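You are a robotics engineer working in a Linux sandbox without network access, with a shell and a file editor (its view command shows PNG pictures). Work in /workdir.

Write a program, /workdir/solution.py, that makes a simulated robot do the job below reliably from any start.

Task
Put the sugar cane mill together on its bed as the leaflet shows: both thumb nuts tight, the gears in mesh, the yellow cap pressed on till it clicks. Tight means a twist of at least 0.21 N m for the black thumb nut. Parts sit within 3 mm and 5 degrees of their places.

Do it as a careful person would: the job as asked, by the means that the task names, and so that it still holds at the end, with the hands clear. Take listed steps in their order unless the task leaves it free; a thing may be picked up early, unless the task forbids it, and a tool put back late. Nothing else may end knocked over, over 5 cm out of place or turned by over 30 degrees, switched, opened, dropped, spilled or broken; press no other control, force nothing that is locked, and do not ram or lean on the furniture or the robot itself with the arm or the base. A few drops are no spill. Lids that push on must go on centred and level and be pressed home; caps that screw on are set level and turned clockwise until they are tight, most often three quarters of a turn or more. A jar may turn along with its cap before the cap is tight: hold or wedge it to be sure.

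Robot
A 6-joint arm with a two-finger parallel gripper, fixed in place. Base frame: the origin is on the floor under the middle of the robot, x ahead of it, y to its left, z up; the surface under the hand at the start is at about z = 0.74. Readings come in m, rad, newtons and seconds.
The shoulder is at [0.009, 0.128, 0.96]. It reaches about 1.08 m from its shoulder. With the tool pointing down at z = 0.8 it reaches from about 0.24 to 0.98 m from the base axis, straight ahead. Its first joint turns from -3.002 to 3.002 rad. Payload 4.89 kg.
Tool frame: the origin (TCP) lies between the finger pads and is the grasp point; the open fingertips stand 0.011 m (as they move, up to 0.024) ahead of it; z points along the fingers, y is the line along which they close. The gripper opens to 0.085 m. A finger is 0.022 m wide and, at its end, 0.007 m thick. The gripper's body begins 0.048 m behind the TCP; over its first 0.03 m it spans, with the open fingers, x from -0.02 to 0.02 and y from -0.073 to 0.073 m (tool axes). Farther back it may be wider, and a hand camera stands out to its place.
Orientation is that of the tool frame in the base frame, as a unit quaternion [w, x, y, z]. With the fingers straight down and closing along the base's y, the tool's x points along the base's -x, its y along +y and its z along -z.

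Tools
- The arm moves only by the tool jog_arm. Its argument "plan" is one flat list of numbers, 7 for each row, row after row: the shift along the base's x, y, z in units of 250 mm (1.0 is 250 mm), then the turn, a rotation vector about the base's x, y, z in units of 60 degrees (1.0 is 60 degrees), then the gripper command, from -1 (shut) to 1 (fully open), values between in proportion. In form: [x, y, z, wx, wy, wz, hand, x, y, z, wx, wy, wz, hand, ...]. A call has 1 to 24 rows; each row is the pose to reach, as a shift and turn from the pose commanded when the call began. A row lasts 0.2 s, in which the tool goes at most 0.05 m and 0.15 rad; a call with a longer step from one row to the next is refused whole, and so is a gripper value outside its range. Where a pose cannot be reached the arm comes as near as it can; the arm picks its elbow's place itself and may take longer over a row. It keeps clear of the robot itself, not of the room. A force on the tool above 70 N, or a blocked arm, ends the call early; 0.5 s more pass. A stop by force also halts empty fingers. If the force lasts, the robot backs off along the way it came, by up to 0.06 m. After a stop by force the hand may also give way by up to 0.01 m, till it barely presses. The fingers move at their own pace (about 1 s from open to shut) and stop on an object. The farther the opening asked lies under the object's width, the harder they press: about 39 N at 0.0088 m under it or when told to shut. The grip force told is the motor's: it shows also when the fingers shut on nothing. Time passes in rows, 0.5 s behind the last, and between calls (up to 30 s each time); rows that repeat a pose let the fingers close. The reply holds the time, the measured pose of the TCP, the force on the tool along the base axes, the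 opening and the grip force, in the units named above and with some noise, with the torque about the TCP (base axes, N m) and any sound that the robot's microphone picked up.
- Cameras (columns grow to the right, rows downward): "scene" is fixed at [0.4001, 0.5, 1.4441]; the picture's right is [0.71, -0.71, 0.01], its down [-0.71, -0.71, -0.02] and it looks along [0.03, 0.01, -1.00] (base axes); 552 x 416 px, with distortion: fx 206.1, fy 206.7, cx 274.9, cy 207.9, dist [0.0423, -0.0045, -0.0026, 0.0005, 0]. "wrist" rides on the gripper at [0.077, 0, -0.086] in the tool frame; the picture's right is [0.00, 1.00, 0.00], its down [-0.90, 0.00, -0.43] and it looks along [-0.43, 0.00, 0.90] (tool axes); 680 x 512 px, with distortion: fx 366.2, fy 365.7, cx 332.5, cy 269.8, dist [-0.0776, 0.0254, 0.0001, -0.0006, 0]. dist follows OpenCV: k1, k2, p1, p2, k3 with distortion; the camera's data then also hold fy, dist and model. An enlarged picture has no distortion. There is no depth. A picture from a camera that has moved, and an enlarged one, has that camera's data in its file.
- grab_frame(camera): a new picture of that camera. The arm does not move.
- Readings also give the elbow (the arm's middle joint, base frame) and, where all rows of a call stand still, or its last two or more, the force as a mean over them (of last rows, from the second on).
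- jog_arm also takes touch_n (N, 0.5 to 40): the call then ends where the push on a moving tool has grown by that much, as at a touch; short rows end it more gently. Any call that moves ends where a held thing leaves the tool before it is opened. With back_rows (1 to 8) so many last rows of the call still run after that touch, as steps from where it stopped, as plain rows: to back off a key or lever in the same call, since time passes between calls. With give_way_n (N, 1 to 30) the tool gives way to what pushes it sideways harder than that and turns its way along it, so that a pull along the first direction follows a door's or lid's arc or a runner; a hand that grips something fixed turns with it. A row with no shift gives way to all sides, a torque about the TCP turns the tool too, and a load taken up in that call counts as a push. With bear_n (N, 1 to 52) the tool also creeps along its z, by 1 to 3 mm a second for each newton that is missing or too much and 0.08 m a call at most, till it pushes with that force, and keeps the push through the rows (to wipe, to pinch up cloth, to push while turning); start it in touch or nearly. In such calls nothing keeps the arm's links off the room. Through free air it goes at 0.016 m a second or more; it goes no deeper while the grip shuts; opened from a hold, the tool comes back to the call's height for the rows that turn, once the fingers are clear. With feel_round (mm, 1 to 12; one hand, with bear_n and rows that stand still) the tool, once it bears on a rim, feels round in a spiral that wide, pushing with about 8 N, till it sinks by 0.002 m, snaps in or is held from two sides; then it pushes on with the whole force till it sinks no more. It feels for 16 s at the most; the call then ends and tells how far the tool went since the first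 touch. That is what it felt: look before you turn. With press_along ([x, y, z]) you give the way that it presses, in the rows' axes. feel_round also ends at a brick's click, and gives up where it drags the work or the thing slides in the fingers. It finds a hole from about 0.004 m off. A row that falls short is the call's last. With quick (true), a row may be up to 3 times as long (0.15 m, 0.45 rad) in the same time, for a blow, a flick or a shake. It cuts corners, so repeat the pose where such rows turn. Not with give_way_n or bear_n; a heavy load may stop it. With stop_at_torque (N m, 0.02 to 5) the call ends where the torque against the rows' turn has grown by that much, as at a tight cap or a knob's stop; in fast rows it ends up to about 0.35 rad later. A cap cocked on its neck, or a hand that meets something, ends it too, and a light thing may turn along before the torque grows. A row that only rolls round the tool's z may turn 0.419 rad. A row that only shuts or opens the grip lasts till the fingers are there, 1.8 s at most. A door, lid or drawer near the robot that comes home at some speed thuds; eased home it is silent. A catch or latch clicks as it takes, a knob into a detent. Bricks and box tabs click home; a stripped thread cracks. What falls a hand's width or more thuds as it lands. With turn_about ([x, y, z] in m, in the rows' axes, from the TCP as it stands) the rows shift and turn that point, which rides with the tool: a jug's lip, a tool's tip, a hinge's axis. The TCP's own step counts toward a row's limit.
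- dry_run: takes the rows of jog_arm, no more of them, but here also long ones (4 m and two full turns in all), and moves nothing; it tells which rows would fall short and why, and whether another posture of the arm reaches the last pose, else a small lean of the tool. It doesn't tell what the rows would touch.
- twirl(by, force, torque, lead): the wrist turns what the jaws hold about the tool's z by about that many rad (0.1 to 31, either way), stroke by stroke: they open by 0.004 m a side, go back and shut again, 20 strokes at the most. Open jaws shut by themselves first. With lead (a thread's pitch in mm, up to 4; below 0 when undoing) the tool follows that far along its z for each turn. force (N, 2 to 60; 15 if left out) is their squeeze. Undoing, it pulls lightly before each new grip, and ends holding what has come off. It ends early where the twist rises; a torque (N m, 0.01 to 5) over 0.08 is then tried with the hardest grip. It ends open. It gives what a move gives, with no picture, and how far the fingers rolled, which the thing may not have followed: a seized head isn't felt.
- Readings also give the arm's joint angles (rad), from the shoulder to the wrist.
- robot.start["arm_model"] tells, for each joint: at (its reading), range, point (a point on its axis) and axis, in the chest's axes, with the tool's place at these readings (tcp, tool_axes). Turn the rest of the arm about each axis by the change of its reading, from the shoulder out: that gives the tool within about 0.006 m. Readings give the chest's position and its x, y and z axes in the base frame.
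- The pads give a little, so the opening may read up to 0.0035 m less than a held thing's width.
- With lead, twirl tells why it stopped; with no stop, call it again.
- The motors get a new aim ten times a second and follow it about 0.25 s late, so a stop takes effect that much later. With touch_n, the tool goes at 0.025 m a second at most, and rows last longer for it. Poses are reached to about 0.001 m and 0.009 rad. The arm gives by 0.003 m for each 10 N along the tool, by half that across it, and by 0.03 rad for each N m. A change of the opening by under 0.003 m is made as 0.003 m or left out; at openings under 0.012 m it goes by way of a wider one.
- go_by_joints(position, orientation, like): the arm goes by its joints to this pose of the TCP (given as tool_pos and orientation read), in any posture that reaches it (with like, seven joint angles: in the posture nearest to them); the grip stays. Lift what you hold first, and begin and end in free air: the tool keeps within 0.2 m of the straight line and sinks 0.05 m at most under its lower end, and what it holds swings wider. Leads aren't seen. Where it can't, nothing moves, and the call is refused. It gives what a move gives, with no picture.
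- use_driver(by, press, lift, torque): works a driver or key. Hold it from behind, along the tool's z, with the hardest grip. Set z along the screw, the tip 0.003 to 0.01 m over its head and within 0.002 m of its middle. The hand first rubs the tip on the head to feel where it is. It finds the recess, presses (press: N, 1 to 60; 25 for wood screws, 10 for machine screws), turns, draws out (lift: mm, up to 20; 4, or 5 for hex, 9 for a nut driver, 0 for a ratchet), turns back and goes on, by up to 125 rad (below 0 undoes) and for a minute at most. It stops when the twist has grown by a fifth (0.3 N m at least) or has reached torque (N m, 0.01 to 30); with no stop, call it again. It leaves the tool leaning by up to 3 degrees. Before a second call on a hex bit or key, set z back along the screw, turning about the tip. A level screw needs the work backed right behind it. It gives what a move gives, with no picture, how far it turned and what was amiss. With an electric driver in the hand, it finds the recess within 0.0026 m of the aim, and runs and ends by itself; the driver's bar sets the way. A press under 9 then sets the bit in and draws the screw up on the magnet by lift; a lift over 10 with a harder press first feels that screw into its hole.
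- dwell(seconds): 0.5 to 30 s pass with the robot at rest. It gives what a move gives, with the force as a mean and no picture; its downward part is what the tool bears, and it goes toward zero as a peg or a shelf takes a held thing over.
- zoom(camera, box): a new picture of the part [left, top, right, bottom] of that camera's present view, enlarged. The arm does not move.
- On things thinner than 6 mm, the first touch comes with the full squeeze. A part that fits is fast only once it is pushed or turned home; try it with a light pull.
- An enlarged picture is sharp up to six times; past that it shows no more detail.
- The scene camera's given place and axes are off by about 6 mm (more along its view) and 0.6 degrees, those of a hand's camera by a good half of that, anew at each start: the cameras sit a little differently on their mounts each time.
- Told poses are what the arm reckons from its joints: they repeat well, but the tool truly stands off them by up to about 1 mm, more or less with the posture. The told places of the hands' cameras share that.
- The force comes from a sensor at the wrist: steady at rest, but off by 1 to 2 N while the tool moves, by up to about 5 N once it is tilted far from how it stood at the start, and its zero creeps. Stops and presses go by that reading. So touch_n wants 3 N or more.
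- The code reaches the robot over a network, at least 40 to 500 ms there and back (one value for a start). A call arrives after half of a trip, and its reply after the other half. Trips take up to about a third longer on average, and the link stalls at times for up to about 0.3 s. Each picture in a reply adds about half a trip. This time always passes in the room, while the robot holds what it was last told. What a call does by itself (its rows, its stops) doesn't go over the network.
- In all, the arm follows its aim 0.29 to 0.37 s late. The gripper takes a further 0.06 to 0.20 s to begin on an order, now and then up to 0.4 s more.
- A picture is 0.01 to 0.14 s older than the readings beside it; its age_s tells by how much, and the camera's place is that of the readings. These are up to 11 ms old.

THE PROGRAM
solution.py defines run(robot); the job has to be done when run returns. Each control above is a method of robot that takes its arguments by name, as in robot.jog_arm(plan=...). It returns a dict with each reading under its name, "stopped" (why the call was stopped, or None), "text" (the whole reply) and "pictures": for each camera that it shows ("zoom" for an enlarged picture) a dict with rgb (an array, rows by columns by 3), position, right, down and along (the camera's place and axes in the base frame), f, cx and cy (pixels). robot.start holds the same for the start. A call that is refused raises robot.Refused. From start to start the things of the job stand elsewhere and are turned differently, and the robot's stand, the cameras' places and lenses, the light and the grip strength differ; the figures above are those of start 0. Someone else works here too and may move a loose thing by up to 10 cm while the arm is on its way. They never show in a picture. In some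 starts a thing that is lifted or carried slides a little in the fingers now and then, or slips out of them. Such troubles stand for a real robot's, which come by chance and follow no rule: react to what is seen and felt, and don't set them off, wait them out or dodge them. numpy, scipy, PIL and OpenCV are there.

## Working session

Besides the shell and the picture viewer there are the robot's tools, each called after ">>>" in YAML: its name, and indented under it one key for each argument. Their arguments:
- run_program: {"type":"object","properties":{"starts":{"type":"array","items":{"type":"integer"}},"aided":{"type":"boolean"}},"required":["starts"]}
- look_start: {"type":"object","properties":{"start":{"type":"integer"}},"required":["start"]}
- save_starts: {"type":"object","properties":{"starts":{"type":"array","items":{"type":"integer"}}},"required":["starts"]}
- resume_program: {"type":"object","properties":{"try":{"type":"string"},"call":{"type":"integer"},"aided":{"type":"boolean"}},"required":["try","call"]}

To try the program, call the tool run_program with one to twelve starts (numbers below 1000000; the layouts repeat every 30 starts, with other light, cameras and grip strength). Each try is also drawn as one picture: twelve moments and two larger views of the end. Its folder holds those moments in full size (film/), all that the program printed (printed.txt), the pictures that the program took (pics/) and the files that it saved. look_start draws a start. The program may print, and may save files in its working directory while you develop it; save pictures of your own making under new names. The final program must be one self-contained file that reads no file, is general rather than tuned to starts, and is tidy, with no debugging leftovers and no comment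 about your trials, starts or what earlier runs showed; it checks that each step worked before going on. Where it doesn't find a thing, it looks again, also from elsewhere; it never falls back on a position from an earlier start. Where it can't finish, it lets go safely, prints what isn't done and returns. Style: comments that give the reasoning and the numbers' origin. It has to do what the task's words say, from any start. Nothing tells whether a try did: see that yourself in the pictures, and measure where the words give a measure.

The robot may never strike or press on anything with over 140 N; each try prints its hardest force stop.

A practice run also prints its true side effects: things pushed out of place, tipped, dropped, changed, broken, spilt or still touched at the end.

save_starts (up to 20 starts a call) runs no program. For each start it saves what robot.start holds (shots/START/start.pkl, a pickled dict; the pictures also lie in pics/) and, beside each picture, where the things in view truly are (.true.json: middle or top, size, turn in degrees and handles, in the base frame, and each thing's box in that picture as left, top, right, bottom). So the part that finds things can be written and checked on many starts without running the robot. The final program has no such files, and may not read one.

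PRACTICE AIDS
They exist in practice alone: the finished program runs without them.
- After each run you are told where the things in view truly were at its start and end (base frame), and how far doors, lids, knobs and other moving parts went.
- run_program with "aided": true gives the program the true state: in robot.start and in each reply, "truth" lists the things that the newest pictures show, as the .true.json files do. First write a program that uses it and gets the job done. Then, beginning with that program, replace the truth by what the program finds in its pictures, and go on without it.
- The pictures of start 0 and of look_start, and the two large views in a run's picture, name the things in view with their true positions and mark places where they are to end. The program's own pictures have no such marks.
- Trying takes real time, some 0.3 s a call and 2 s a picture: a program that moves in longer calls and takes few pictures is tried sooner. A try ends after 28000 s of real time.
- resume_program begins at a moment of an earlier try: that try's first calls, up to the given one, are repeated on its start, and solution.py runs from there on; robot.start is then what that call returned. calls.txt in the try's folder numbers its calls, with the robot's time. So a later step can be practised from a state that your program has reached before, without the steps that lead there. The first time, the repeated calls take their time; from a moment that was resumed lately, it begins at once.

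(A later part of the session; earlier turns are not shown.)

```bash
cd /workdir && cat src/50_find* src/60_scene*
```

```text
# ---------------------------------------------------------------------------- finding things

def offsets_within(reach, step):
    """Level offsets on a square grid."""
    side = spaced(-reach, reach, step)
    return np.array([(x, y, 0) for x in side for y in side])


def in_the_way(view, point, reach, things):
    """The things that come within `reach` of the line of sight to a point."""
    line = point + spaced(0, 1, 0.04)[:, None] * (view.pose[:3, 3] - point)
    return [thing for thing in things if thing.distance(line).min() < reach + 0.01]


def search(views, shape, poses, offsets=np.zeros((1, 3)), things=(), blur=1.5):
    """The best agreement among some poses, each tried at all the offsets, and its pose."""
    blockers = [in_the_way(view, carry(poses[0], shape.middle), shape.size, things) for view in views]
    best = (-1.0, poses[0])
    for pose in poses:
        edges = [view.edges(shape, pose, others, spacing=6) for view, others in zip(views, blockers)]
        scores = sum(len(e) * view.agreement(e, pose, offsets, blur) for view, e in zip(views, edges))
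        # A handful of samples can agree by chance, so eight that agree with nothing are added.
        scores = scores / (sum(map(len, edges)) + 8)
        if scores.max() > best[0]:
            best = (scores.max(), shift(*offsets[scores.argmax()]) @ pose)
    return best


def fit(views, shape, pose, spread, pivot, things=(), widths=(3, 2, 1.2, 0.8)):
    """Refine a pose; `spread` tells how free it is along and about the axes of `pivot`."""
    def moved(six):
        return pivot @ twist(six) @ inverse(pivot) @ pose
    middle = carry(pose, shape.middle)
    sightings = [(view, view.edges(shape, pose, in_the_way(view, middle, shape.size, things), spacing=3),
                  lambda six, back=inverse(view.pose): back @ moved(six)) for view in views]
    return moved(fit_edges(sightings, spread, widths))


def scan(views, shape, pose, things):
    """Turn a long part about each of its axes in turn to where it agrees best; a fit does not reach so far."""
    side = spaced(-3 * MM, 3 * MM, 1.5 * MM)
    for axis, reach in ((1, 12), (2, 12), (0, 21), (1, 6), (2, 6), (0, 9)):
        poses = [pose @ about(shape.middle, np.eye(3)[axis] * angle * DEG) for angle in np.linspace(-reach, reach, 13)]
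        pose = search(views, shape, poses, np.array(list(itertools.product(side, side, side))), things, 2.5)[1]
    return pose


def settle(views, kind, poses, things, reach):
    """The agreement and pose of a part that rests within `reach` of one of some poses."""
    core, middle = carry(poses[0], kind.core), carry(poses[0], kind.shape.middle)
    views = [view for view in views if view.inside(view.pixels(np.array([core, middle]))).any()]
    if not views:
        return 0.0, poses[0]
    step = max(1.5 * min(view.pixel_size(core) for view in views), reach / 12)
    pose = search(views, kind.shape, poses, offsets_within(reach, step), things)[1]
    flat = lean(pose[:3, 2]) < 2 * DEG or lean(pose[:3, 2]) < 8 * DEG and kind not in (CRANK, PLATE)
    if not flat and kind in (CRANK, PLATE):
        pose = scan(views, kind.shape, pose, things)
    middle = carry(pose, kind.shape.middle)
    # What stands flat is level and at its support's height.
    spread = [3 * MM, 3 * MM, 0.2 * MM, 0.002, 0.002, 0.08 if kind.period or not flat else 1e-4]
    options = [(0.0, fit(views, kind.shape, pose, spread, shift(*middle), things))]
    if not flat:
        # What lies on its side may be propped up; how a roller has rolled about its own axis hardly shows.
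        spread = [3 * MM, 3 * MM, 3 * MM, 0.08, 0.08, 0.08 if kind in (GEAR, CRANK, PLATE) else 1e-4]
        options.append((0.02, fit(views, kind.shape, pose, spread, pose @ shift(*kind.shape.middle), things)))
        # The stripes of light along bare metal can draw a fit away from its faint outline.
        turns = [about(middle, yaw * DEG * UP) @ pose for yaw in (-4, -2, 0, 2, 4)]
        options.append((0.02, search(views, kind.shape, turns, offsets_within(step, step / 3), things, 1.0)[1]))
    scores = [search(views, kind.shape, [pose], things=things, blur=1.0)[0] - doubt for doubt, pose in options]
    return max(scores), options[np.argmax(scores)][1]


class Paint:
    """What some views show of some colours, leaving out the pixels that known things account for."""

    def __init__(self, views, colours, white, things, within):
        # Heights are kept as depths under 2 m, so that the zeros beyond a picture's edge hide everything.
        self.layers = [(view, np.dstack([cv2.GaussianBlur(view.paint(colours, white), (0, 0), 1.5),
                                         2 - view.heights(things, colours, within)])) for view in views]

    def share(self, places, marks):
        """For marks set off from each place, the share of their sightings that shows the colour."""
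        sums = np.zeros((len(places), 2))
        for view, layer in self.layers:
            near = np.flatnonzero(view.inside(view.pixels(places + marks.mean(0))))
            if len(near):
                points = places[near, None] + marks
                seen = sample(layer, view.pixels(points))
                free = points[..., 2] > 2 - seen[..., 1]
                sums[near] += np.c_[(seen[..., 0] * free).mean(1), free.mean(1)]
        return sums[:, 0] / (sums[:, 1] + 0.25)


def candidates(paint, kind, cue, rest, region):
    """Places, best first, where a part at one tilt shows its colour: how fully, and the poses to try from each end."""
    marks, flat = carry(rest, cue.marks), lean(rest[:3, 2]) < 8 * DEG
    middle = marks.mean(0)
    spread = np.linalg.norm((marks - middle)[:, :2], axis=1).max()
    # Places are those of the marks' middle, and the part turns about that.
    rest, marks = shift(*-middle * (1, 1, 0)) @ rest, marks - middle * (1, 1, 0)
    places = region[paint.share(region, offsets_within(min(spread, 15 * MM), 7 * MM) + middle * UP) > 0.1]
    if len(places) == 0:
        return
    fine = min(15 * DEG, 3 * MM / np.linalg.norm(carry(rest, kind.shape.corners)[:, :2], axis=1).max())
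    # Colour shows how a long thing is turned, though hardly which end is which.
    if spread > 26 * MM:
        step = min(15 * DEG, 6 * MM / spread)
        yaws, flips, tries = np.arange(0, 2 * np.pi, step), (0, np.pi), spaced(-step, step, min(step / 3, fine))
    else:
        places = (places[:, None] + offsets_within(1 * MM, 2 * MM)).reshape(-1, 3)
        yaws, flips, tries = [0.0], [0.0], np.arange(0, (kind.period if flat else 2 * np.pi) + 1e-6, fine)
    shares = np.array([paint.share(places, carry(turn(z=yaw), marks)) for yaw in yaws])
    if len(cue.bare):
        shares -= 0.5 * paint.share(places, carry(rest, cue.bare))
    best = shares.max(0)
    for _ in range(30):
        k = best.argmax()
        if best[k] < 0.4:
            return
        yaw = yaws[shares[:, k].argmax()]
        yield best[k], [[shift(*places[k]) @ turn(z=yaw + flip + more) @ rest for more in tries] for flip in flips]
        best[np.linalg.norm(places - places[k], axis=1) < np.clip(spread, 10 * MM, 25 * MM)] = 0


def green_patches(view, height):
    """Poses of the green areas that are as broad as the bed, the largest first."""
    step = 4 * MM
    xs = spaced(-1.2, 1.2, step)
    grid = np.stack([*np.meshgrid(xs, xs), np.full((len(xs), len(xs)), height)], -1)
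    pixels = view.pixels(grid)
    red, green, blue = np.moveaxis(sample(view.rgb, pixels).astype(float), 2, 0)
    # The bed's paint is far greener than the wall's, even under glare.
    mask = (green > 1.17 * red + 2) & (green > 1.08 * blue + 2) & (np.linalg.norm(grid[..., :2], axis=2) < 1.1)
    mask = cv2.morphologyEx(mask.astype(np.uint8), cv2.MORPH_CLOSE, np.ones((5, 5)))
    mask = cv2.morphologyEx(mask, cv2.MORPH_OPEN, cv2.getStructuringElement(cv2.MORPH_ELLIPSE, (19, 19)))
    count, labels = cv2.connectedComponents(mask)
    patches = []
    for label in range(1, count):
        points = grid[labels == label]
        area = len(points) * step ** 2
        # From above the bed covers 0.035 square metres; things that touch it may hide or add some.
        if 0.015 < area < 0.08:
            long_side = np.linalg.eigh(np.cov(points[:, :2].T))[1][:, 1]
            patches.append((abs(np.log(area / 0.035)), shift(*points.mean(0)) @ turn(z=heading(long_side))))
    return [pose for _, pose in sorted(patches, key=first)]


def calibrate(views, finger_view, bed):
    """The camera's error on its mount and the bed's pose, from views all round the bed's holes.

    Turning about the vertical cannot show the camera's height on the tool; the fingers do.
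    """
    # The camera sits some 3 mm and 0.006 rad off its told place; the fingers are sought three times as far.
    side = spaced(-9 * MM, 9 * MM, 0.6 * MM)
    offsets = np.array(list(itertools.product(side, side, side[::3]))) @ finger_view.pose[:3, :3].T
    score, seen_tool = -1.0, finger_view.tool
    for offsets, blur in ((offsets, 2.5), (offsets / 6, 1.0)):
        scores = finger_view.agreement(FINGER_EDGES[::3], seen_tool, offsets, blur)
        score, seen_tool = scores.max(), shift(*offsets[scores.argmax()]) @ seen_tool
    found = [search([view], BED, [bed @ turn(z=yaw * DEG) for yaw in (-1, 0, 1)], offsets_within(0.02, 1 * MM))
             for view in views]
    if score < 0.3 or sum(score > 0.45 for score, _ in found) < 3:
        raise Setback("the bed's holes or the fingers were not seen well enough")

    def bed_of(unknowns):
        return bed @ shift(*unknowns[6:9]) @ turn(z=unknowns[9])

    # Each sighting: a view, edges, where they seem to be, and where they are by the unknowns.
    sightings = [(view, view.edges(BED_HOLES, pose, spacing=4), pose, bed_of)
                 for view, (score, pose) in zip(views, found) if score > 0.45]
    sightings.append((finger_view, FINGER_EDGES, seen_tool, lambda _: finger_view.tool))
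    spread = np.array([3 * MM] * 3 + [0.006] * 3 + [0.01, 0.01, 0.01, 0.03])

    def misses(unknowns):
        pixels = [view.project(carry(inverse(view.told @ twist(unknowns)) @ pose_of(unknowns), edges[::20, :3]))
                  - view.pixels(carry(seen, edges[::20, :3])) for view, edges, seen, pose_of in sightings]
        return np.r_[np.vstack(pixels).ravel() / 3, unknowns / spread]

    rough = least_squares(misses, np.zeros(10), x_scale=spread).x
    unknowns = rough + fit_edges(
        [(view, edges, lambda more, told=view.told, pose_of=pose_of:
          inverse(told @ twist(rough + more)) @ pose_of(rough + more)) for view, edges, _, pose_of in sightings],
        spread, (4, 3, 2, 1.5, 1, 0.7))
    return twist(unknowns), bed_of(unknowns)


# ---------------------------------------------------------------------------- the work place

# Edge agreement: true parts reach 0.5 to 0.9 (fine teeth from afar 0.45), bare table stays under 0.35.
SURE, LIKELY, CHANCE = 0.62, 0.42, 0.35
PLAIN = (RACK, PLATE, GEAR)       # nothing else has their colour and size


class Scene:
    """What is known to stand on the table."""

    def __init__(self, bed):
        self.bed = Thing(BED, bed)
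        self.level = bed[2, 3] - FLOOR_HEIGHT
        slab = Shape(plain_boxes=[np.r_[TABLE_XS, TABLE_YS, -0.02, -0.01] / MM])
        self.table = Thing(slab, raised(bed, -FLOOR_HEIGHT))
        self.leaflet = None
        self.loose, self.fitted = [], []
        self.doubtful = []          # found, but not yet seen from near by
        self.mistaken = []          # found, but not there when seen from near by
        self.failed = []            # tool poses at which a grasp did not work
        self.white = np.ones(3, np.float32)

    def things(self, but=None):
        every = [self.bed, self.leaflet, *self.fitted, *self.loose]
        return [thing for thing in every if thing is not None and thing is not but]

    def grid(self, step, inset=0.0):
        """Places over the table but not under the leaflet, at height zero."""
        xs, ys = (spaced(low + inset, high - inset, step) for low, high in (TABLE_XS, TABLE_YS))
        places = carry(self.bed.pose, np.stack(np.meshgrid(xs, ys, -FLOOR_HEIGHT), -1).reshape(-1, 3))
        if self.leaflet:
            x, y, _ = carry(inverse(self.leaflet.pose), places).T
            places = places[(np.abs(x) > 0.215) | (y < 0)]
        return places * (1, 1, 0)

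    def supports(self, fallen):
        """Places where parts may rest: on the table, and after a fall on top of the things there too."""
        tops = [thing.skin[thing.distance(thing.skin + 2 * MM * UP) > 1.9 * MM]
                for thing in self.things(self.leaflet) if fallen]
        return np.vstack([self.grid(4 * MM) + self.level * UP, *tops])

    def missing(self, kind):
        return kind.count - sum(part.kind is kind for part in self.loose + self.fitted)

    def forget(self, part):
        self.loose.remove(part)
        if part in self.doubtful:
            self.doubtful.remove(part)
            self.mistaken.append(part)

    def find_backdrop(self, views):
        """Take the table's colour, and find the leaflet that stands behind the bed."""
        places = (self.grid(0.01, 0.01) + self.level * UP)[:, None]
        colours = np.vstack([sample(view.rgb, view.pixels(places))[view.inside(view.pixels(places))] for view in views])
        # Bare table is most of what is seen and lighter than nearly all the rest.
        self.white = np.median(colours[colours.sum(1) > np.percentile(colours.sum(1), 40)], axis=0).astype(np.float32)
        poses = [self.bed.pose @ shift(0, 0.2, -FLOOR_HEIGHT) @ turn(z=yaw) @ turn(x=LEAFLET_SLOPE)
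                 for yaw in np.arange(-15, 16, 1.5) * DEG]
        score, pose = search(views, LEAFLET, poses, offsets_within(0.13, 4 * MM), [self.bed], blur=2.5)
        if score > 0.3:
            pose = fit(views, LEAFLET, pose, [4 * MM, 4 * MM, 1e-4, 1e-4, 1e-4, 0.03], shift(*pose[:3, 3]), [self.bed])
            self.leaflet = Thing(LEAFLET, pose)

    def find_parts(self, views, fallen=False):
        """Add the missing parts that these views show, the plainest sightings first."""
        found = {}
        for threshold, kind in itertools.product((SURE, LIKELY, CHANCE), KINDS):
            # Each part that is added explains more of the pictures, so the search for the rest is renewed.
            key = kind, len(self.loose)
            if key not in found:
                found[key] = self.sightings(views, kind, fallen)
            self.accept(found[key], CHANCE if kind in PLAIN else threshold, fallen)

    def sightings(self, views, kind, fallen, near=None):
        """Agreements and poses at which a missing part of this kind may be: anywhere, or close by a point."""
        def possible(guess):
            """Whether any of a guess's turns (every tenth is tried) is free; colour alone may be 6 mm out."""
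            poses = [pose for poses in guess[1] for pose in poses[len(poses) // 2 % 10::10]]
            return not all(self.clash(kind.at(pose), things + sure, 6 * MM) for pose in poses)

        found, sure, things = [], [], self.things()
        if not self.missing(kind):
            return found
        region, tries = self.supports(fallen), 3 if fallen else kind.count + 4
        if near is not None:
            region = region[np.linalg.norm((region - near)[:, :2], axis=1) < 0.02 + kind.shape.size]
            tries = 3 if kind.shape.size > 0.035 else 1
        for cue in kind.cues if fallen else kind.cues[:1]:
            # The floor and the walls share the parts' colours. A pillar's top may be seen against them all the same.
            paint = Paint(views, cue.colours, self.white, things, None if cue is PILLAR.cues[0] else self.table)
            # Seen from afar, a fallen part's edges fit poorly, so its colour counts too. A lying pillar's always do.
            worth = 0.5 if fallen and near is None else 0.3 * (cue is PILLAR.cues[1])
            tilts = itertools.takewhile(lambda _: len(sure) < self.missing(kind), cue.tilts)
            guesses = (guess for tilt in tilts for guess in itertools.islice(
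                filter(possible, candidates(paint, kind, cue, kind.resting(tilt), region)), tries))
            # Of a long part's many tilts, colour alone can rule out most.
            if len(cue.tilts) > 12:
                guesses = sorted(guesses, key=first)[-10:]
            for share, ends in guesses:
                score, pose = max((settle(views, kind, poses, things, 6 * MM) for poses in ends), key=first)
                part, guess = kind.at(pose), kind.at(ends[0][0])
                DEBUG(kind.name, np.arccos(guess.pose[2, 2] * 0.99999), score, pose)
                # A fit that has drifted off its support has caught on something else, unless it is a propped part.
                drift = abs(part.skin[:, 2].min() - guess.skin[:, 2].min())
                if drift < 4 * MM or fallen and (drift < 8 * MM or score > SURE):
                    doubt = 0.03 * (not upright(guess.pose)) + self.sunk(part)
                    found.append((score + worth * (share - 0.55) - doubt, part))
                    # Unless parts have fallen, a sure sighting needs no second explanation.
                    if score > SURE and not fallen:
                        sure.append(part)
        return found

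    def sunk(self, part):
        """What a supposed part's agreement is marked down by: 0.03 for each millimetre too far into the table."""
        return 0.03 * max(0.0, (self.level - part.skin[:, 2].min()) / MM - 1.5)

    def accept(self, sightings, threshold, fallen):
        """Take the best sightings that fit in with all else as parts; any but the plainest await a closer look."""
        for score, part in sorted(sightings, key=first, reverse=True):
            kind = part.kind
            refuted = any(other.kind is kind and apart(other.pose, part.pose) < 6 * MM for other in self.mistaken)
            if score > threshold and self.missing(kind) and not refuted and not self.clash(part, self.things()):
                part.score = score
                self.loose.append(part)
                if score < 0.7 and kind not in PLAIN or fallen:
                    self.doubtful.append(part)

    def confirm(self, part, views, reach=4 * MM):
        """Refine a loose part's pose; whether it is there."""
        score, pose = settle(views, part.kind, [part.pose], self.things(part), reach)
        DEBUG("confirm " + part.kind.name, 0, score, inverse(part.pose) @ pose)
        there = score > (LIKELY if upright(part.pose) else CHANCE)
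        if there:
            part.pose = pose
        return there

    def study(self, part, views):
        """Work out afresh how a part lies, from close views all round it; whether it is there."""
        self.loose.remove(part)
        things = self.things()
        score, pose = settle(views, part.kind, [part.pose], things, 6 * MM)
        options = [(score - 0.03 * (not upright(pose)) - self.sunk(part.kind.at(pose)), part.kind.at(pose)),
                   *self.sightings(views, part.kind, True, part.middle)]
        self.loose.append(part)
        options = [(score, other.pose) for score, other in options if score > LIKELY and not self.clash(other, things)]
        DEBUG("confirm study " + str(sorted([(round(float(s), 2), round(np.arccos(p[2, 2] * .99999) / DEG)) for s, p in options])[::-1][:6]), 0, score, inverse(part.pose) @ pose)
        if options:
            part.pose = max(options, key=first)[1]
            # A pillar's ends are alike, and it is easiest to stand up by the one nearer to the robot.
            if part.kind is PILLAR and part.pose[:3, 2] @ (3 * UP - part.middle) < 0:
                part.pose = part.pose @ about(part.shape.middle, (np.pi, 0, 0))
        return bool(options)

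    def moved(self, views, but=None):
        """The loose parts that these views should show and do not."""
        sights = {part: [view for view in views if self.in_full_view(part, view)] for part in self.loose}
        return [part for part, seen in sights.items() if part is not but and seen and not self.confirm(part, seen)]

    def in_full_view(self, part, view):
        """Whether most of a part's edges are in a picture, with nothing known in front of them."""
        eye = view.pose[:3, 3]
        every = part.shape.edges(carry(inverse(part.pose), eye), 5 * view.pixel_size(part.middle))
        blockers = in_the_way(view, part.middle, part.shape.size, self.things(part))
        return len(view.edges(part.shape, part.pose, blockers)) > 0.75 * len(every)

    @staticmethod
    def clash(part, things, depth=3 * MM):
        """Whether a supposed part would reach into a thing by more than the pictures can be wrong."""
        centres = carry(part.pose, [cloud.mean(0) for cloud in part.shape.clouds])
        return any(min(thing.distance(part.skin).min(), part.distance(thing.skin).min()) < -depth
                   or thing.distance(centres).min() < 3 * MM - depth for thing in things
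                   if np.linalg.norm(thing.middle - part.middle) < thing.shape.size + part.shape.size)


def DEBUG(*a):
    pass
```

```bash
cd /workdir && cat src/70_plan*
```

```text
# ---------------------------------------------------------------------------- room to move

TIGHT = 1.5 * MM      # the least room that the pictures and the arm are good for
ROOMY = 6 * MM        # more room than this earns a grasp no further credit
STEEPEST = 66 * DEG   # a flatter hand would bring the wrist down to the table
NO_ROOM = -1.0
DEPTHS = (16, 12, 9, 7, 5, 3, 1, -1, -3, -9)      # mm that the fingertips may reach past the point that they pinch


class Room:
    """Measures how near the hand, or what it holds, comes to the table and the things on it."""

    def __init__(self, arm, things, level, slack=0.0):
        self.arm, self.things, self.level, self.slack = arm, things, level, slack
        self.points = np.vstack([thing.skin for thing in things])

    def gap(self, shape, pose, most=ROOMY):
        """The distance from a shape to the nearest thing, or `most` if that is less."""
        corners = carry(pose, shape.corners)
        near = self.points[((self.points > corners.min(0) - most) & (self.points < corners.max(0) + most)).all(1)]
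        near = carry(inverse(pose), near)
        near = near[((near > shape.corners.min(0) - most) & (near < shape.corners.max(0) + most)).all(1)]
        return min(most, shape.distance(near).min()) if len(near) else most

    def along(self, shape, poses):
        """The least gap over some poses; the search ends at the first that overlaps."""
        least = ROOMY
        for pose in poses:
            least = min(least, self.gap(shape, pose))
            if least < 0:
                break
        return least

    def overhead(self, shape, pose):
        """The least gap as a shape rises straight up from a pose."""
        return self.along(shape, (raised(pose, z * MM) for z in (4, 9, 16, 25, 37, 52, 70, 92, 120)))

    def above_table(self, shape, pose):
        return carry(pose, shape.corners)[:, 2].min() - self.level

    def reaches(self, pose):
        """Whether the arm can take this pose with its wrist housings (6 cm in radius) clear."""
        joints = self.arm.solve(pose, self.slack)
        if joints is None:
            return False
        housings = self.arm.forward(joints)[2][3:5]
        return housings[:, 2].min() > self.level + 0.08 and all(
            thing.distance(housings).min() > 0.075 for thing in self.things)

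    def for_hand(self, tool, opening, back, enters=True, rises=True):
        """The least gap at a pose, as the hand comes in along its fingers from `back` away, and as it rises."""
        hand, hover = hand_shape(round(opening, 4)), tool @ shift(z=-back)
        heights = carry(tool, hand.corners)[:, 2] - self.level
        # Only the fingers' ends may come near the table.
        if heights.min() < 1 * MM or heights[hand.corners[:, 2] < -0.025].min() < 8 * MM:
            return NO_ROOM
        gap, leans = self.gap(hand, tool), lean(tool[:3, 2]) > 3 * DEG
        if gap < 0 or not (self.reaches(tool) and self.reaches(raised(hover, 0.03))):
            return NO_ROOM
        if rises or not leans:
            gap = min(gap, self.overhead(hand, tool))
        if enters and leans and gap > 0:
            way_in = (tool @ shift(z=-depth) for depth in spaced(0, back, 0.015)[1:])
            gap = min(gap, self.along(hand, way_in), self.overhead(hand, hover))
        return gap

    def higher(self, pose):
        """A pose 12 mm up, and drawn in or out if the arm would not reach it otherwise; or None."""
        inwards = -self.arm.outwards(pose) / np.linalg.norm(self.arm.outwards(pose))
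        poses = (shift(*inwards * length * MM) @ raised(pose, 12 * MM) for length in (0, 3, 6, 9, -4, -8))
        return next((pose for pose in poses if self.arm.solve(pose, self.slack) is not None), None)

    def route(self, start, end, load, margin):
        """The poses up and the poses down of a way to `end`, no higher than `load` needs; or None.

        A load is a list of shapes and their poses in the tool's axes.
        """
        def crowded(pose, margin):
            return any(min(self.gap(shape, pose @ held, margin), self.above_table(shape, pose @ held)) < margin
                       for shape, held in load)

        climbs = [[start], [end]]
        while max(map(len, climbs)) < 32:
            way = self.arm.way_to(climbs[0][-1], climbs[1][-1], 0.1)
            blocked = next((k for k, pose in enumerate(way) if crowded(pose, margin)), None)
            if blocked is None:
                blocked = next((k for k in range(1, len(way) - 1, 3) if not self.reaches(way[k])), None)
            if blocked is None:
                # Of a climb's plumb stretch only the ends matter.
                up, down = ([pose for k, pose in enumerate(climb)
                             if k in (0, len(climb) - 1) or (climb[k + 1] - pose)[:2, 3].any()] for climb in climbs)
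                return up[1:], down[::-1]
            # Raise the end that is nearer to the obstacle, or the lower one if it is midway.
            share = blocked / (len(way) - 1)
            for k in sorted((0, 1), key=lambda k: abs(k - share) + 5 * climbs[k][-1][2, 3] * (0.15 < share < 0.85)):
                pose = self.higher(climbs[k][-1])
                if pose is not None and not ((pose - climbs[k][0])[:2, 3].any() and crowded(pose, TIGHT)):
                    climbs[k].append(pose)
                    break
            else:
                break
        return None


class Grasp:
    """A pinch whose fingertips reach `depth` past a point of the part, and `aside` of it (millimetres)."""

    def __init__(self, kind, point, width, axes, depth=0, aside=0, cost=0.0, lifts=True):
        self.kind, self.width, self.cost, self.lifts = kind, width * MM, cost, lifts
        self.tip = fingertip(self.width)
        self.rest = np.eye(4)       # how the part is to be put down
        self.tool = shift(*np.multiply(point, MM)) @ axes @ shift(aside * MM, 0, depth * MM - self.tip)

    @cached_property
    def skin(self):
        """The part's skin in the tool's axes."""
        return carry(inverse(self.tool), self.kind.shape.skin)

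    @cached_property
    def back(self):
        """How far the hand has to draw back for its tips to be 15 mm clear of the part."""
        x, y, z = self.skin.T
        return self.tip - z[(np.abs(x) < 0.015) & (np.abs(y) < self.width / 2 + 0.015)].min(initial=self.tip) + 0.015

    def fouls(self):
        """Whether the opened hand would meet the part itself."""
        hand = hand_shape(round(self.width + 7 * MM, 4))
        return any(hand.distance(self.skin + (0, 0, z)).min() < 2 * MM for z in (0, 0.01, 0.025))


def fitting_grasps(kind):
    """Grasps from straight above, with the fingertips just clear of what the part is fitted on."""
    if kind is PLATE:
        return [Grasp(kind, (x, 0, 1.8), 44, hand_down(yaw), cost=abs(x) / 6)
                for x in (0, -12, 12) for yaw in (0, np.pi)]
    if kind is CRANK:
        return [Grasp(kind, (x, 0, 3), 16, hand_down(yaw), cost=(x - 27) / 6) for x in (27, 38) for yaw in (0, np.pi)]
    if kind in (KING, SIDE):
        return [Grasp(kind, (0, 0, 89), 8.4, hand_down(k * np.pi / 2)) for k in range(4)]
    # A pillar is held high, so that its stud stays below the knuckles.
    low = {STRAINER: 13.5, BUSH: 13.5, PILLAR: 53, NUT: 3, GEAR: 12, CAP: 2}[kind]
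    return [Grasp(kind, (0, 0, low), kind.holds[0][3], hand_down(k * 15 * DEG)) for k in range(24)]


def pinches(kind):
    """Every pinch of a part: its point, its width, the hand's axes and a line, in millimetre steps, along its faces."""
    yaws = np.arange(24) * 15 * DEG
    for x, low, high, width in kind.holds:
        line = np.array([(x, 0, z) for z in range(low, high + 1)])
        heights = {high, *np.clip(kind.shape.middle[2] / MM + np.array([0, -18, 18]) * (high - low > 40), low, high)}
        for z, yaw, pitch in itertools.product(heights, (0, np.pi) if kind is PLATE or width == 16 else yaws,
                                               np.arange(-180, 180, 10) * DEG):
            yield np.array([x, 0, z]), width, hand_down(yaw, pitch), line
    # A round part on its side can also be taken by its two ends.
    _, low, high, width = kind.holds[0]
    if kind not in (KING, SIDE):
        low, high = 0, kind.shape.corners[:, 2].max() / MM
    for yaw in yaws if kind not in (PLATE, CRANK) else ():
        point, axes = np.array([0, 0, (low + high) / 2]), hand_down(yaw, np.pi / 2) @ turn(z=np.pi / 2)
        yield point, high - low, axes, point + np.arange(-width / 2, width / 2)[:, None] * axes[:3, 2]


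def handling_grasps(part, rest, depths):
    """All grasps, the cheapest first, that can take a part as it lies and put it down in the pose `rest`.

    Turning a part over takes a hand that leans one way to pick it up and the other way to put it down.
    """
    kind, options = part.kind, []
    for point, width, axes, line in pinches(kind):
        closing = part.pose[:3, :3] @ axes[:3, 1]
        if part.pose[2, :3] @ axes[:3, 2] > -np.cos(STEEPEST) or abs(closing[2]) > np.sin(32 * DEG):
            continue
        # A part that is laid down is rolled about its axis so that the hand comes from above.
        poses = [part.pose, rest if upright(rest) else rest @ turn(z=-heading(axes[:3, 2] + 1e-6 * axes[:3, 0]))]
        leans = np.arccos(np.clip([-pose[2, :3] @ axes[:3, 2] for pose in poses], -1, 1))
        if leans.max() < STEEPEST:
            # Weight that hangs beside the line between the pads twists the part round in them.
            lever = (part.middle - carry(part.pose, point * MM)) * (1, 1, 0) / MM
            beside = np.linalg.norm(np.cross(lever, closing))
            cost = ((leans / (35 * DEG)) ** 2).sum() + 6 * abs(closing[2]) + beside / 10 + abs(lever @ closing) / 20
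            options.append((cost + 2 * abs(axes[2, 1]), point, width, axes, line, poses, beside < 26))
    for cost, point, width, axes, line, poses, lifts in sorted(options, key=first):
        # A leaning finger gets a low part only with its lower corner, so that corner may be put nearer the middle.
        upwards = np.sign(np.round(part.pose[2, :3] @ axes[:3, 0], 1))
        for depth, aside in itertools.product(depths, sorted({0, 6 * upwards, 9 * upwards}, key=abs)):
            grasp = Grasp(kind, point, width, axes, depth, aside, cost, lifts)
            tips = carry(grasp.tool, [(a, b, grasp.tip) for a in (-0.011, 0.011)
                                      for b in (-grasp.width / 2 - 0.013, grasp.width / 2 + 0.013)])
            across, _, ahead = carry(inverse(grasp.tool), line * MM).T
            on_pad = ((np.abs(across) < 0.01) & (ahead < grasp.tip - 1 * MM) & (ahead > grasp.tip - 0.035)).sum()
            if on_pad >= min(0.4 * len(line), 10) and all(
                    carry(pose, tips)[:, 2].min() > carry(pose, kind.shape.corners)[:, 2].min() + 2 * MM
                    for pose in poses) and not grasp.fouls():
                grasp.rest = poses[1]
                yield grasp
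                break


def hooks():
    """Ways to set the shut fingers' lower corner behind the plate, to draw it in when it lies too far off to pinch."""
    for pitch, side in itertools.product(np.array([10, 20, 30, 40]) * DEG, (1, -1)):
        point = (0, side * (26 + 8 * np.tan(pitch)), 2.5)
        axes = hand_down(side * np.pi / 2, -pitch)
        yield Grasp(PLATE, point, 0, axes, aside=-11, cost=pitch / (10 * DEG), lifts=False)


class Plan:
    """How to take a part: the grasp, the opening for it, a slide that frees the part, and where it goes.

    Its worth is the room that it leaves in millimetres, less the costs of an awkward grasp and a long slide.
    """

    def __init__(self, part, grasp, opening=None, slide=np.zeros(3), worth=0.0):
        self.part, self.grasp, self.slide, self.worth = part, grasp, slide, worth
        self.opening, self.goal = opening or grasp.width + 7 * MM, None


class Planner:
    """Finds ways to take one loose part and to put it somewhere."""

    def __init__(self, arm, scene, part, least=TIGHT):
        self.arm, self.scene, self.part, self.least = arm, scene, part, least
        self.room = Room(arm, scene.things(part), scene.level)

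    @cached_property
    def slides(self):
        """Level shifts, the best first, after which the part can rise: it may lie partly under the bed."""
        shape, pose = self.part.shape, self.part.pose
        if self.room.overhead(shape, pose) > 1 * MM:
            return [np.zeros(3)]
        least, found = min(self.room.gap(shape, pose), 1 * MM) - 0.6 * MM, []
        for angle in np.arange(24) * 15 * DEG:
            way, clear = np.array([np.cos(angle), np.sin(angle), 0]), []
            for length in np.arange(1, 36) * 5 * MM:
                moved = shift(*way * length) @ pose
                if len(clear) == 5 or self.room.gap(shape, moved) < least:
                    break
                if self.room.overhead(shape, moved) > 2 * MM:
                    clear.append(length)
            if clear:
                found.append((clear[0] - 0.02 * len(clear), way * clear[-1]))
        return [slide for _, slide in sorted(found, key=first)]

    @cached_property
    def drags(self):
        """Level shifts, the best first, that bring a part in from beyond the reach of an upright hand."""
        out, found = self.arm.outwards(shift(*self.part.middle)), []
        for angle in heading(-out) + np.arange(-5, 6) * 12 * DEG if np.linalg.norm(out) > 0.85 else ():
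            ways = spaced(0.01, 0.16, 0.01)[:, None] * (np.cos(angle), np.sin(angle), 0)
            clear = list(itertools.takewhile(
                lambda way: self.room.gap(self.part.shape, shift(*way) @ self.part.pose) == ROOMY, ways))
            if len(clear) > 3:
                found.append((np.linalg.norm(out + clear[-2]), clear[-2]))
        return [drag for _, drag in sorted(found, key=first)]

    def pick(self, grasp):
        """The plan to take the part with this grasp, or None."""
        tool = self.part.pose @ grasp.tool
        opening = grasp.width + 7 * MM
        slides = self.slides if grasp.lifts else [slide for slide in self.slides if slide.any()] or self.drags
        gap = self.room.for_hand(tool, opening, grasp.back, rises=not slides[0].any()) if slides else NO_ROOM
        if gap < self.least:
            return None
        if gap == ROOMY and self.room.for_hand(tool, opening + 5 * MM, grasp.back) == ROOMY:
            opening += 5 * MM
        for slide in slides:
            length = np.linalg.norm(slide)
            # A hook can only pull straight back.
            if grasp.width == 0 and np.cos(heading(slide) - heading(tool[:3, 0])) < np.cos(15 * DEG):
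                continue
            way = [shift(*slide * share) @ tool for share in spaced(0, 1, 0.008 / max(length, 1e-9))[1:]]
            if length == 0 or min(self.room.along(hand_shape(round(opening, 4)), way),
                                  self.room.for_hand(way[-1], opening, grasp.back, not grasp.lifts)) >= self.least:
                failures = sum(apart(tool, other) < 8 * MM and np.linalg.norm(turn_between(tool, other)) < 25 * DEG
                               for other in self.scene.failed)
                return Plan(self.part, grasp, opening, slide, gap / MM - grasp.cost - length / 0.1 - 3 * failures)
        return None

    def best(self, grasps, goal_for):
        """The best plan among grasps, given cheapest first, for which `goal_for` finds a pose to go to."""
        best = None
        for grasp in grasps if self.slides else ():
            if best and best.worth > ROOMY / MM - grasp.cost - 0.2 - np.linalg.norm(best.slide) / 0.1:
                break
            plan = self.pick(grasp)
            if plan and (best is None or plan.worth > best.worth):
                plan.goal = goal_for(plan)
                best = best if plan.goal is None else plan
        return best

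    def fitting(self, place):
        """The plan to carry the part straight to its place, or None."""
        if not upright(self.part.pose):
            return None
        grasps = fitting_grasps(self.part.kind)
        for grasp in grasps:
            grasp.cost += 0.3 * askew(self.part.pose @ grasp.tool)
        return self.best(sorted(grasps, key=lambda grasp: grasp.cost),
                         lambda plan: place.turned_for(self.room, plan.grasp))

    @cached_property
    def spots(self):
        """Some bare places on the table, near the part and within easy reach."""
        places = self.scene.grid(0.025, inset=0.09)
        reach = np.linalg.norm(places[:, :2] - self.arm.foot[:2], axis=1)
        places = places[(reach > 0.5) & (reach < 0.82)]
        free = cKDTree(self.room.points[:, :2]).query(places[:, :2])[0] - self.part.shape.size
        worth = np.minimum(free, 0.06) - 0.06 * np.linalg.norm(places[:, :2] - self.part.middle[:2], axis=1)
        spots = []
        for place in places[np.argsort(-worth)]:
            if len(spots) < 5 and all(np.linalg.norm(place - spot) > 0.08 for spot in spots):
                spots.append(place)
        return spots

    def parking(self, grasp, tool):
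        """A pose at a bare spot for the part, with the tool at `tool` in its axes; a lying one points at the robot."""
        shape = self.part.shape
        rest = shift(*-carry(grasp.rest, shape.middle) * (1, 1, 0)) @ grasp.rest
        rest = raised(rest, self.scene.level - carry(rest, shape.corners)[:, 2].min())
        lying = -0.5 < rest[2, 2] < 0.1
        for spot in self.spots:
            yaws = heading(-spot) + np.array([0, 0.4, -0.4]) if lying else np.arange(12) * 30 * DEG
            poses = [shift(*spot) @ turn(z=yaw) @ rest for yaw in yaws]
            for pose in sorted(poses, key=lambda pose: askew(pose @ tool)):
                # What is laid down is next taken by a hand that leans over its upper end.
                again = shift(*spot[:2], self.scene.level + 0.035) @ hand_down(heading(-pose[:3, 2]), -45 * DEG)
                hands = [pose @ tool, again] if lying else [pose @ tool]
                if self.room.gap(shape, pose, 0.022) == 0.022 and all(
                        self.room.for_hand(hand, grasp.width + 0.012, grasp.back) == ROOMY for hand in hands):
                    return pose
        return None

    def staging(self):
        """The plan to stand the part up at a bare spot; failing that, to make that possible."""
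        def goal_for(plan):
            return self.parking(plan.grasp, plan.grasp.tool) if plan.grasp.lifts else shift(*plan.slide) @ part.pose

        part = self.part
        # A squat part need only be tipped past its balance: it rocks onto its base, or at worst onto its side.
        # Where there is no room even for that, it is brought out as it lies.
        tilts = ((0,) if upright(part.pose) or part.kind is PLATE else
                 (0, 90) if part.kind in (KING, SIDE, PILLAR, CRANK) else (0, 20, 40, 60, 70, 90, 110, 140, 180))
        # A deep grasp is the safest; a shallow one needs less room.
        choices = [handling_grasps(part, part.kind.resting((0, tilt * DEG, 0), self.scene.level), depths)
                   for depths in (DEPTHS, DEPTHS[::-1]) for tilt in tilts]
        if part.kind is PLATE:
            choices.append(hooks())
        return next(filter(None, (self.best(grasps, goal_for) for grasps in choices)), None)


def askew(tool):
    """How far a tool is turned from the arm's easiest posture, with the camera looking outwards."""
    return abs(wrap(heading(tool[:3, 1]) - np.pi / 2 - heading(tool[:3, 3])))


class Place:
    """Where one part belongs, and how far its step has come."""

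    def __init__(self, bed, kind, seat, yaw, mouth):
        self.kind, self.mouth = kind, mouth * MM
        self.pose = bed @ shift(*np.multiply(seat, MM)) @ turn(z=yaw * DEG)
        self.tried = self.done = False
        self.fastened = kind not in (NUT, CAP)

    def room_at(self, room, tool, grasp):
        """The gap that the hand has here. Its tips are meant to end just above the seat, so that is not counted."""
        return room.for_hand(raised(tool, 4.5 * MM), grasp.width + 6 * MM, self.mouth + 0.015)

    def turned_for(self, room, grasp):
        """Of the part's equal poses here, the one that leaves the hand most room, or None."""
        poses = [self.pose @ turn(z=yaw) for yaw in np.arange(0, 6.28, self.kind.period or 15 * DEG)]
        best, worth = None, TIGHT / MM - 1
        for cost, pose in sorted(((0.3 * askew(pose @ grasp.tool), pose) for pose in poses), key=first):
            if worth > ROOMY / MM - cost - 0.5:
                break
            gap = self.room_at(room, pose @ grasp.tool, grasp)
            if gap > TIGHT and gap / MM - cost > worth:
                best, worth = pose, gap / MM - cost
        return best
```

```bash
cd /workdir && cat src/80_look*
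```

```text
# ---------------------------------------------------------------------------- looking round

# Changes to a wanted view, the smallest first: their cost, turn, pitch and the factor on its distance.
VIEW_CHANGES = sorted((abs(yaw) + 3 * abs(pitch) + 4 * (factor - 1), yaw, pitch, factor) for yaw, pitch, factor
                      in itertools.product(np.arange(-5, 6) * 0.5, np.arange(-5, 4) * 0.15, (1, 1.25)))
ALL_ROUND = (2.1, 0, -2.1)


def aimed(point, distance, yaw, pitch):
    """The tool's pose that puts a point in the middle of the camera's view, at this distance."""
    axes = hand_down(yaw, pitch)
    camera = axes @ MOUNT
    return shift(*(point - camera[:3, 3] - distance * camera[:3, 2])) @ axes


class Lookout:
    """Takes the hand about the table, and keeps the scene up to date with what its camera sees."""

    def __init__(self, arm):
        self.arm, self.scene = arm, None
        self.bearings = itertools.cycle((0.8, -0.8, 1.6, -1.6, 0.0))
        self.bearing = 0.0          # of the next looks, from straight outwards; it changes after a setback
        self.surveys = 0

    def room(self, slack=0.0):
        return Room(self.arm, self.scene.things(), self.scene.level, slack)

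    def travel(self, end, hold=None):
        """Go to a pose over whatever is in the way; with a part, by the route where a slip does least harm."""
        # An arm that stands awkwardly has to be let out through postures that are as bad.
        room, start = self.room(slack=max(0.0, 0.05 - self.arm.ease(self.arm.joints))), self.arm.pose
        load = [(hand_shape(round(self.arm.opening, 3)), np.eye(4))] + ([(hold.part.shape, hold.pose)] if hold else [])
        for margin in (0.012, 0.006) if hold else (0.03, 0.01):
            routes = [room.route(start, end, load, margin)]
            for stop in self.stops(end, hold) if hold else ():
                if before := room.route(start, stop, load, margin):
                    # There is no need to come down at the stop.
                    after = room.route(before[1][0], end, load, margin)
                    routes.append(after and (before[0] + before[1][:1] + after[0], after[1]))
            routes = [up + down for up, down in filter(None, routes)]
            if routes:
                return self.arm.move(*min(routes, key=lambda route: self.harm([start, *route], hold) if hold else 0))
        raise Setback("no clear way was found")

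    def stops(self, end, hold):
        """Low poses round the bed, a hand's width off it, that are not far out of a held part's way."""
        scene, part, here = self.scene, hold.part.kind.at(end @ hold.pose), hold.thing.middle
        x = carry(inverse(scene.bed.pose), part.middle)[0]
        for stop in [(x, -0.15), (x, 0.11), (-0.21, -0.12), (0.21, -0.12), (-0.21, 0.08), (0.21, 0.08)]:
            stop = carry(scene.bed.pose, (*stop, 0))
            legs = np.linalg.norm([(stop - here)[:2], (stop - part.middle)[:2], (part.middle - here)[:2]], axis=1)
            pose = shift(*(stop - part.middle)[:2], scene.level + 0.015 - part.skin[:, 2].min()) @ end
            if legs[0] + legs[1] < legs[2] + 0.15 and legs.min() > 0.05 and self.arm.solve(pose) is not None:
                yield pose

    def harm(self, poses, hold):
        """A route's length, counting more where the part is high, over loose things and above all over the mill."""
        scene, shape = self.scene, hold.part.shape
        corners = [carry(pose @ hold.pose, shape.middle) for pose in poses]
        points = np.vstack([np.linspace(a, b, 20) for a, b in zip(corners, corners[1:])])
        under = points * (1, 1, 0) + (scene.level + 0.02) * UP
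        weights = 1 + sum((4 if thing is scene.bed else 1) * (thing.distance(under) < 0.025)
                          for thing in [scene.bed, *scene.loose])
        return (weights * (points[:, 2] - scene.level + 0.02))[1:] @ np.linalg.norm(np.diff(points, axis=0), axis=1)

    def look(self, point, distance, span, yaw=0.0, pitch=0.0, part=None):
        """A picture of a point, from as near to the view asked for as leaves `part` in sight and the hand room."""
        room, least, best = self.room(), np.inf, None
        for cost, more_yaw, more_pitch, factor in VIEW_CHANGES:
            pose = aimed(point, distance * factor, heading(point) + yaw + more_yaw, pitch + more_pitch)
            if cost < least and room.gap(hand_shape(FULL_OPENING), pose, 0.03) == 0.03 and room.reaches(pose):
                if part:
                    points, eye = part.skin[::20], (pose @ MOUNT)[:3, 3]
                    cost += 5 * np.any([thing.hides(points, eye, 0) for thing in self.scene.things(part)], 0).mean()
                if cost < least:
                    least, best = cost, pose
        if best is None:
            raise Setback("no place to look from was found")
        if np.abs(best - self.arm.pose).max() > 0.01:
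            self.travel(best)
        if self.arm.opening < FULL_OPENING - 3 * MM:
            self.arm.set_opening(FULL_OPENING)
        return self.arm.picture(point, span)

    def bed_guesses(self):
        """Places to look for the bed: green areas in the scene camera's picture, then all round the robot."""
        picture = self.arm.robot.grab_frame(camera="scene")["pictures"]["scene"]
        yield from (pose[:3, 3] for pose in green_patches(View(picture), TABLE_NOMINAL + FLOOR_HEIGHT))
        for angle in heading(self.arm.pose[:3, 3]) + np.array([0, 0.6, 1.2, -0.6, -1.2]):
            yield np.array([0.68 * np.cos(angle), 0.68 * np.sin(angle), TABLE_NOMINAL + FLOOR_HEIGHT])

    def find_bed(self):
        """The bed's pose to a few millimetres. The hand keeps above anything that could stand on the table."""
        for point in self.bed_guesses():
            poses = (aimed(point, 0.45, heading(point), pitch) for pitch in (0.1, 0, -0.2, 0.3))
            pose = next((pose for pose in poses if self.arm.solve(pose) is not None), None)
            if pose is not None:
                self.arm.move(pose)
                view = self.arm.picture(point, 0.6)
                for patch in green_patches(view, point[2]):
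                    # The spout faces the robot, and the middle hole lies 17.5 mm behind the tray's middle.
                    guess = patch @ turn(z=np.pi * (patch[:3, 1] @ point < 0)) @ shift(y=17.5 * MM)
                    score, bed = search([view], BED, [guess @ turn(z=yaw * DEG) for yaw in range(-8, 9)],
                                        offsets_within(0.03, 2 * MM))
                    if score > 0.4:
                        return bed
        raise Setback("the bed was not seen")

    def set_up(self):
        """Find the bed, calibrate the camera on it and find the parts."""
        arm = self.arm
        arm.mount_error = np.eye(4)
        self.scene = Scene(self.find_bed())
        bed = self.scene.bed.pose
        middle = carry(bed, (0, -0.015, 0))
        back = heading(bed[:3, 1]) - heading(middle) + 0.2 * self.bearing
        views = [self.look(middle, 0.3, 0.25, back + yaw) for yaw in (0, 1.5, 2.6, -2.6, -1.5)]
        views.append(self.look(middle, 0.36, 0.25, back, -0.4))
        arm.mount_error, bed = calibrate(views, arm.picture(carry(arm.pose, (0.011, 0, -0.005)), 0.125), bed)
        self.scene = Scene(bed)
        self.take_stock()

    def survey(self):
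        """Overlapping pictures of the whole table, aimed differently each time."""
        bed, views, odd = self.scene.bed.pose, [], self.surveys % 2
        xs = (-0.52, -0.28, 0, 0.28, 0.52) if odd else (-0.45, -0.15, 0.15, 0.45)
        for x, y in [(x, -0.13 - 0.04 * odd) for x in xs] + [(x, 0.12) for x in xs[::-1]]:
            point = carry(bed, (x, y, -FLOOR_HEIGHT))
            yaw = heading(bed[:3, 1]) - 0.6 * x - heading(point) + 0.3 * odd + 0.3 * self.bearing
            views.append(self.look(point, 0.46, 0.62, yaw, 0.3 if odd else 0.15))
        self.surveys += 1
        self.scene.find_backdrop(views)
        self.scene.mistaken.clear()
        return views

    def take_stock(self, near=None):
        """Look for the missing parts: round the point where one was lost, if any, then twice all over the table."""
        scene = self.scene
        for sweep in (1, 2) if near is None else (0, 1, 2):
            if sweep == 0:
                near = near * (1, 1, 0) + scene.level * UP
                views = [self.look(near, 0.38, 0.5, self.bearing + yaw, 0.15) for yaw in ALL_ROUND]
                # What fell may have knocked something else.
                for part in scene.moved(views):
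                    self.check(part)
            else:
                views = self.survey()
            # A false sighting may have stood in the way of a true one, so each refusal earns another search.
            for _ in range(3):
                fallen = near is not None or sweep == 2
                scene.find_parts(views, fallen)
                if all([self.check(part, fallen) for part in scene.doubtful[:]]):
                    break
            if not any(map(scene.missing, KINDS)):
                return

    def check(self, part, fallen=False):
        """Measure a loose part from near by; if it is not there, forget it."""
        def view(yaw):
            return self.look(part.middle, 0.28, 0.07 + 2.4 * part.shape.size, self.bearing + yaw, part=part)

        scene = self.scene
        # One view cannot tell which way up a fallen part is, nor how high it is propped.
        if fallen or not upright(part.pose):
            there = scene.study(part, [view(yaw) for yaw in ALL_ROUND])
        else:
            there = any(scene.confirm(part, [view(yaw)], 0.012) for yaw in (0, 1.4))
        if not there:
            scene.forget(part)
        elif part in scene.doubtful:
            scene.doubtful.remove(part)
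        return there

    def inspect(self, part):
        """Measure a part and what stands round it, any of which may have been moved; whether it is there."""
        scene = self.scene
        for other in scene.moved([self.look(part.middle, 0.28, 0.36, self.bearing, part=part)], part) + [part]:
            if other in scene.loose and not self.check(other):
                self.take_stock(other.middle)
        if part in scene.loose and part.kind in SQUARES and upright(part.pose):
            shape, step = SQUARES[part.kind]
            view = self.arm.picture(carry(part.pose, shape.middle), 0.05)
            poses = [part.pose @ turn(z=yaw) for yaw in np.arange(0, 89 * DEG, step)]
            score, pose = search([view], shape, poses, offsets_within(0.8 * MM, 0.4 * MM), blur=2.5)
            DEBUG("square", 0, score, inverse(part.pose) @ pose)
            part.pose = frame(pose[:3, :3], part.pose[:3, 3])
        return part in scene.loose

    def on_place(self, place, view):
        """The part that a picture shows on a place or above it on its shaft, or None."""
        kind, things = place.kind, self.scene.things()
        yaws = {KING: (0, 22, 45, 67), SIDE: (0, 22, 45, 67), GEAR: range(-15, 15, 3), CRANK: range(-12, 13)}
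        poses = [place.pose @ turn(z=yaw * DEG) for yaw in yaws.get(kind, (0,))]
        offsets = offsets_within(0.5 * MM, 0.5 * MM) + spaced(-1 * MM, place.mouth, 0.5 * MM)[:, None, None] * UP
        pose = search([view], kind.shape, poses, offsets.reshape(-1, 3), things, blur=2.5)[1]
        pose = fit([view], kind.shape, pose, [0.3 * MM, 0.3 * MM, 1 * MM, 0.003, 0.003, 0.03 if kind.period else 1e-4],
                   pose @ shift(*kind.shape.middle), things, (3, 2, 1))
        score = search([view], kind.shape, [pose], things=things)[0]
        DEBUG("on_place " + kind.name, 0, score, inverse(place.pose) @ pose)
        return kind.at(pose) if score > LIKELY else None
```

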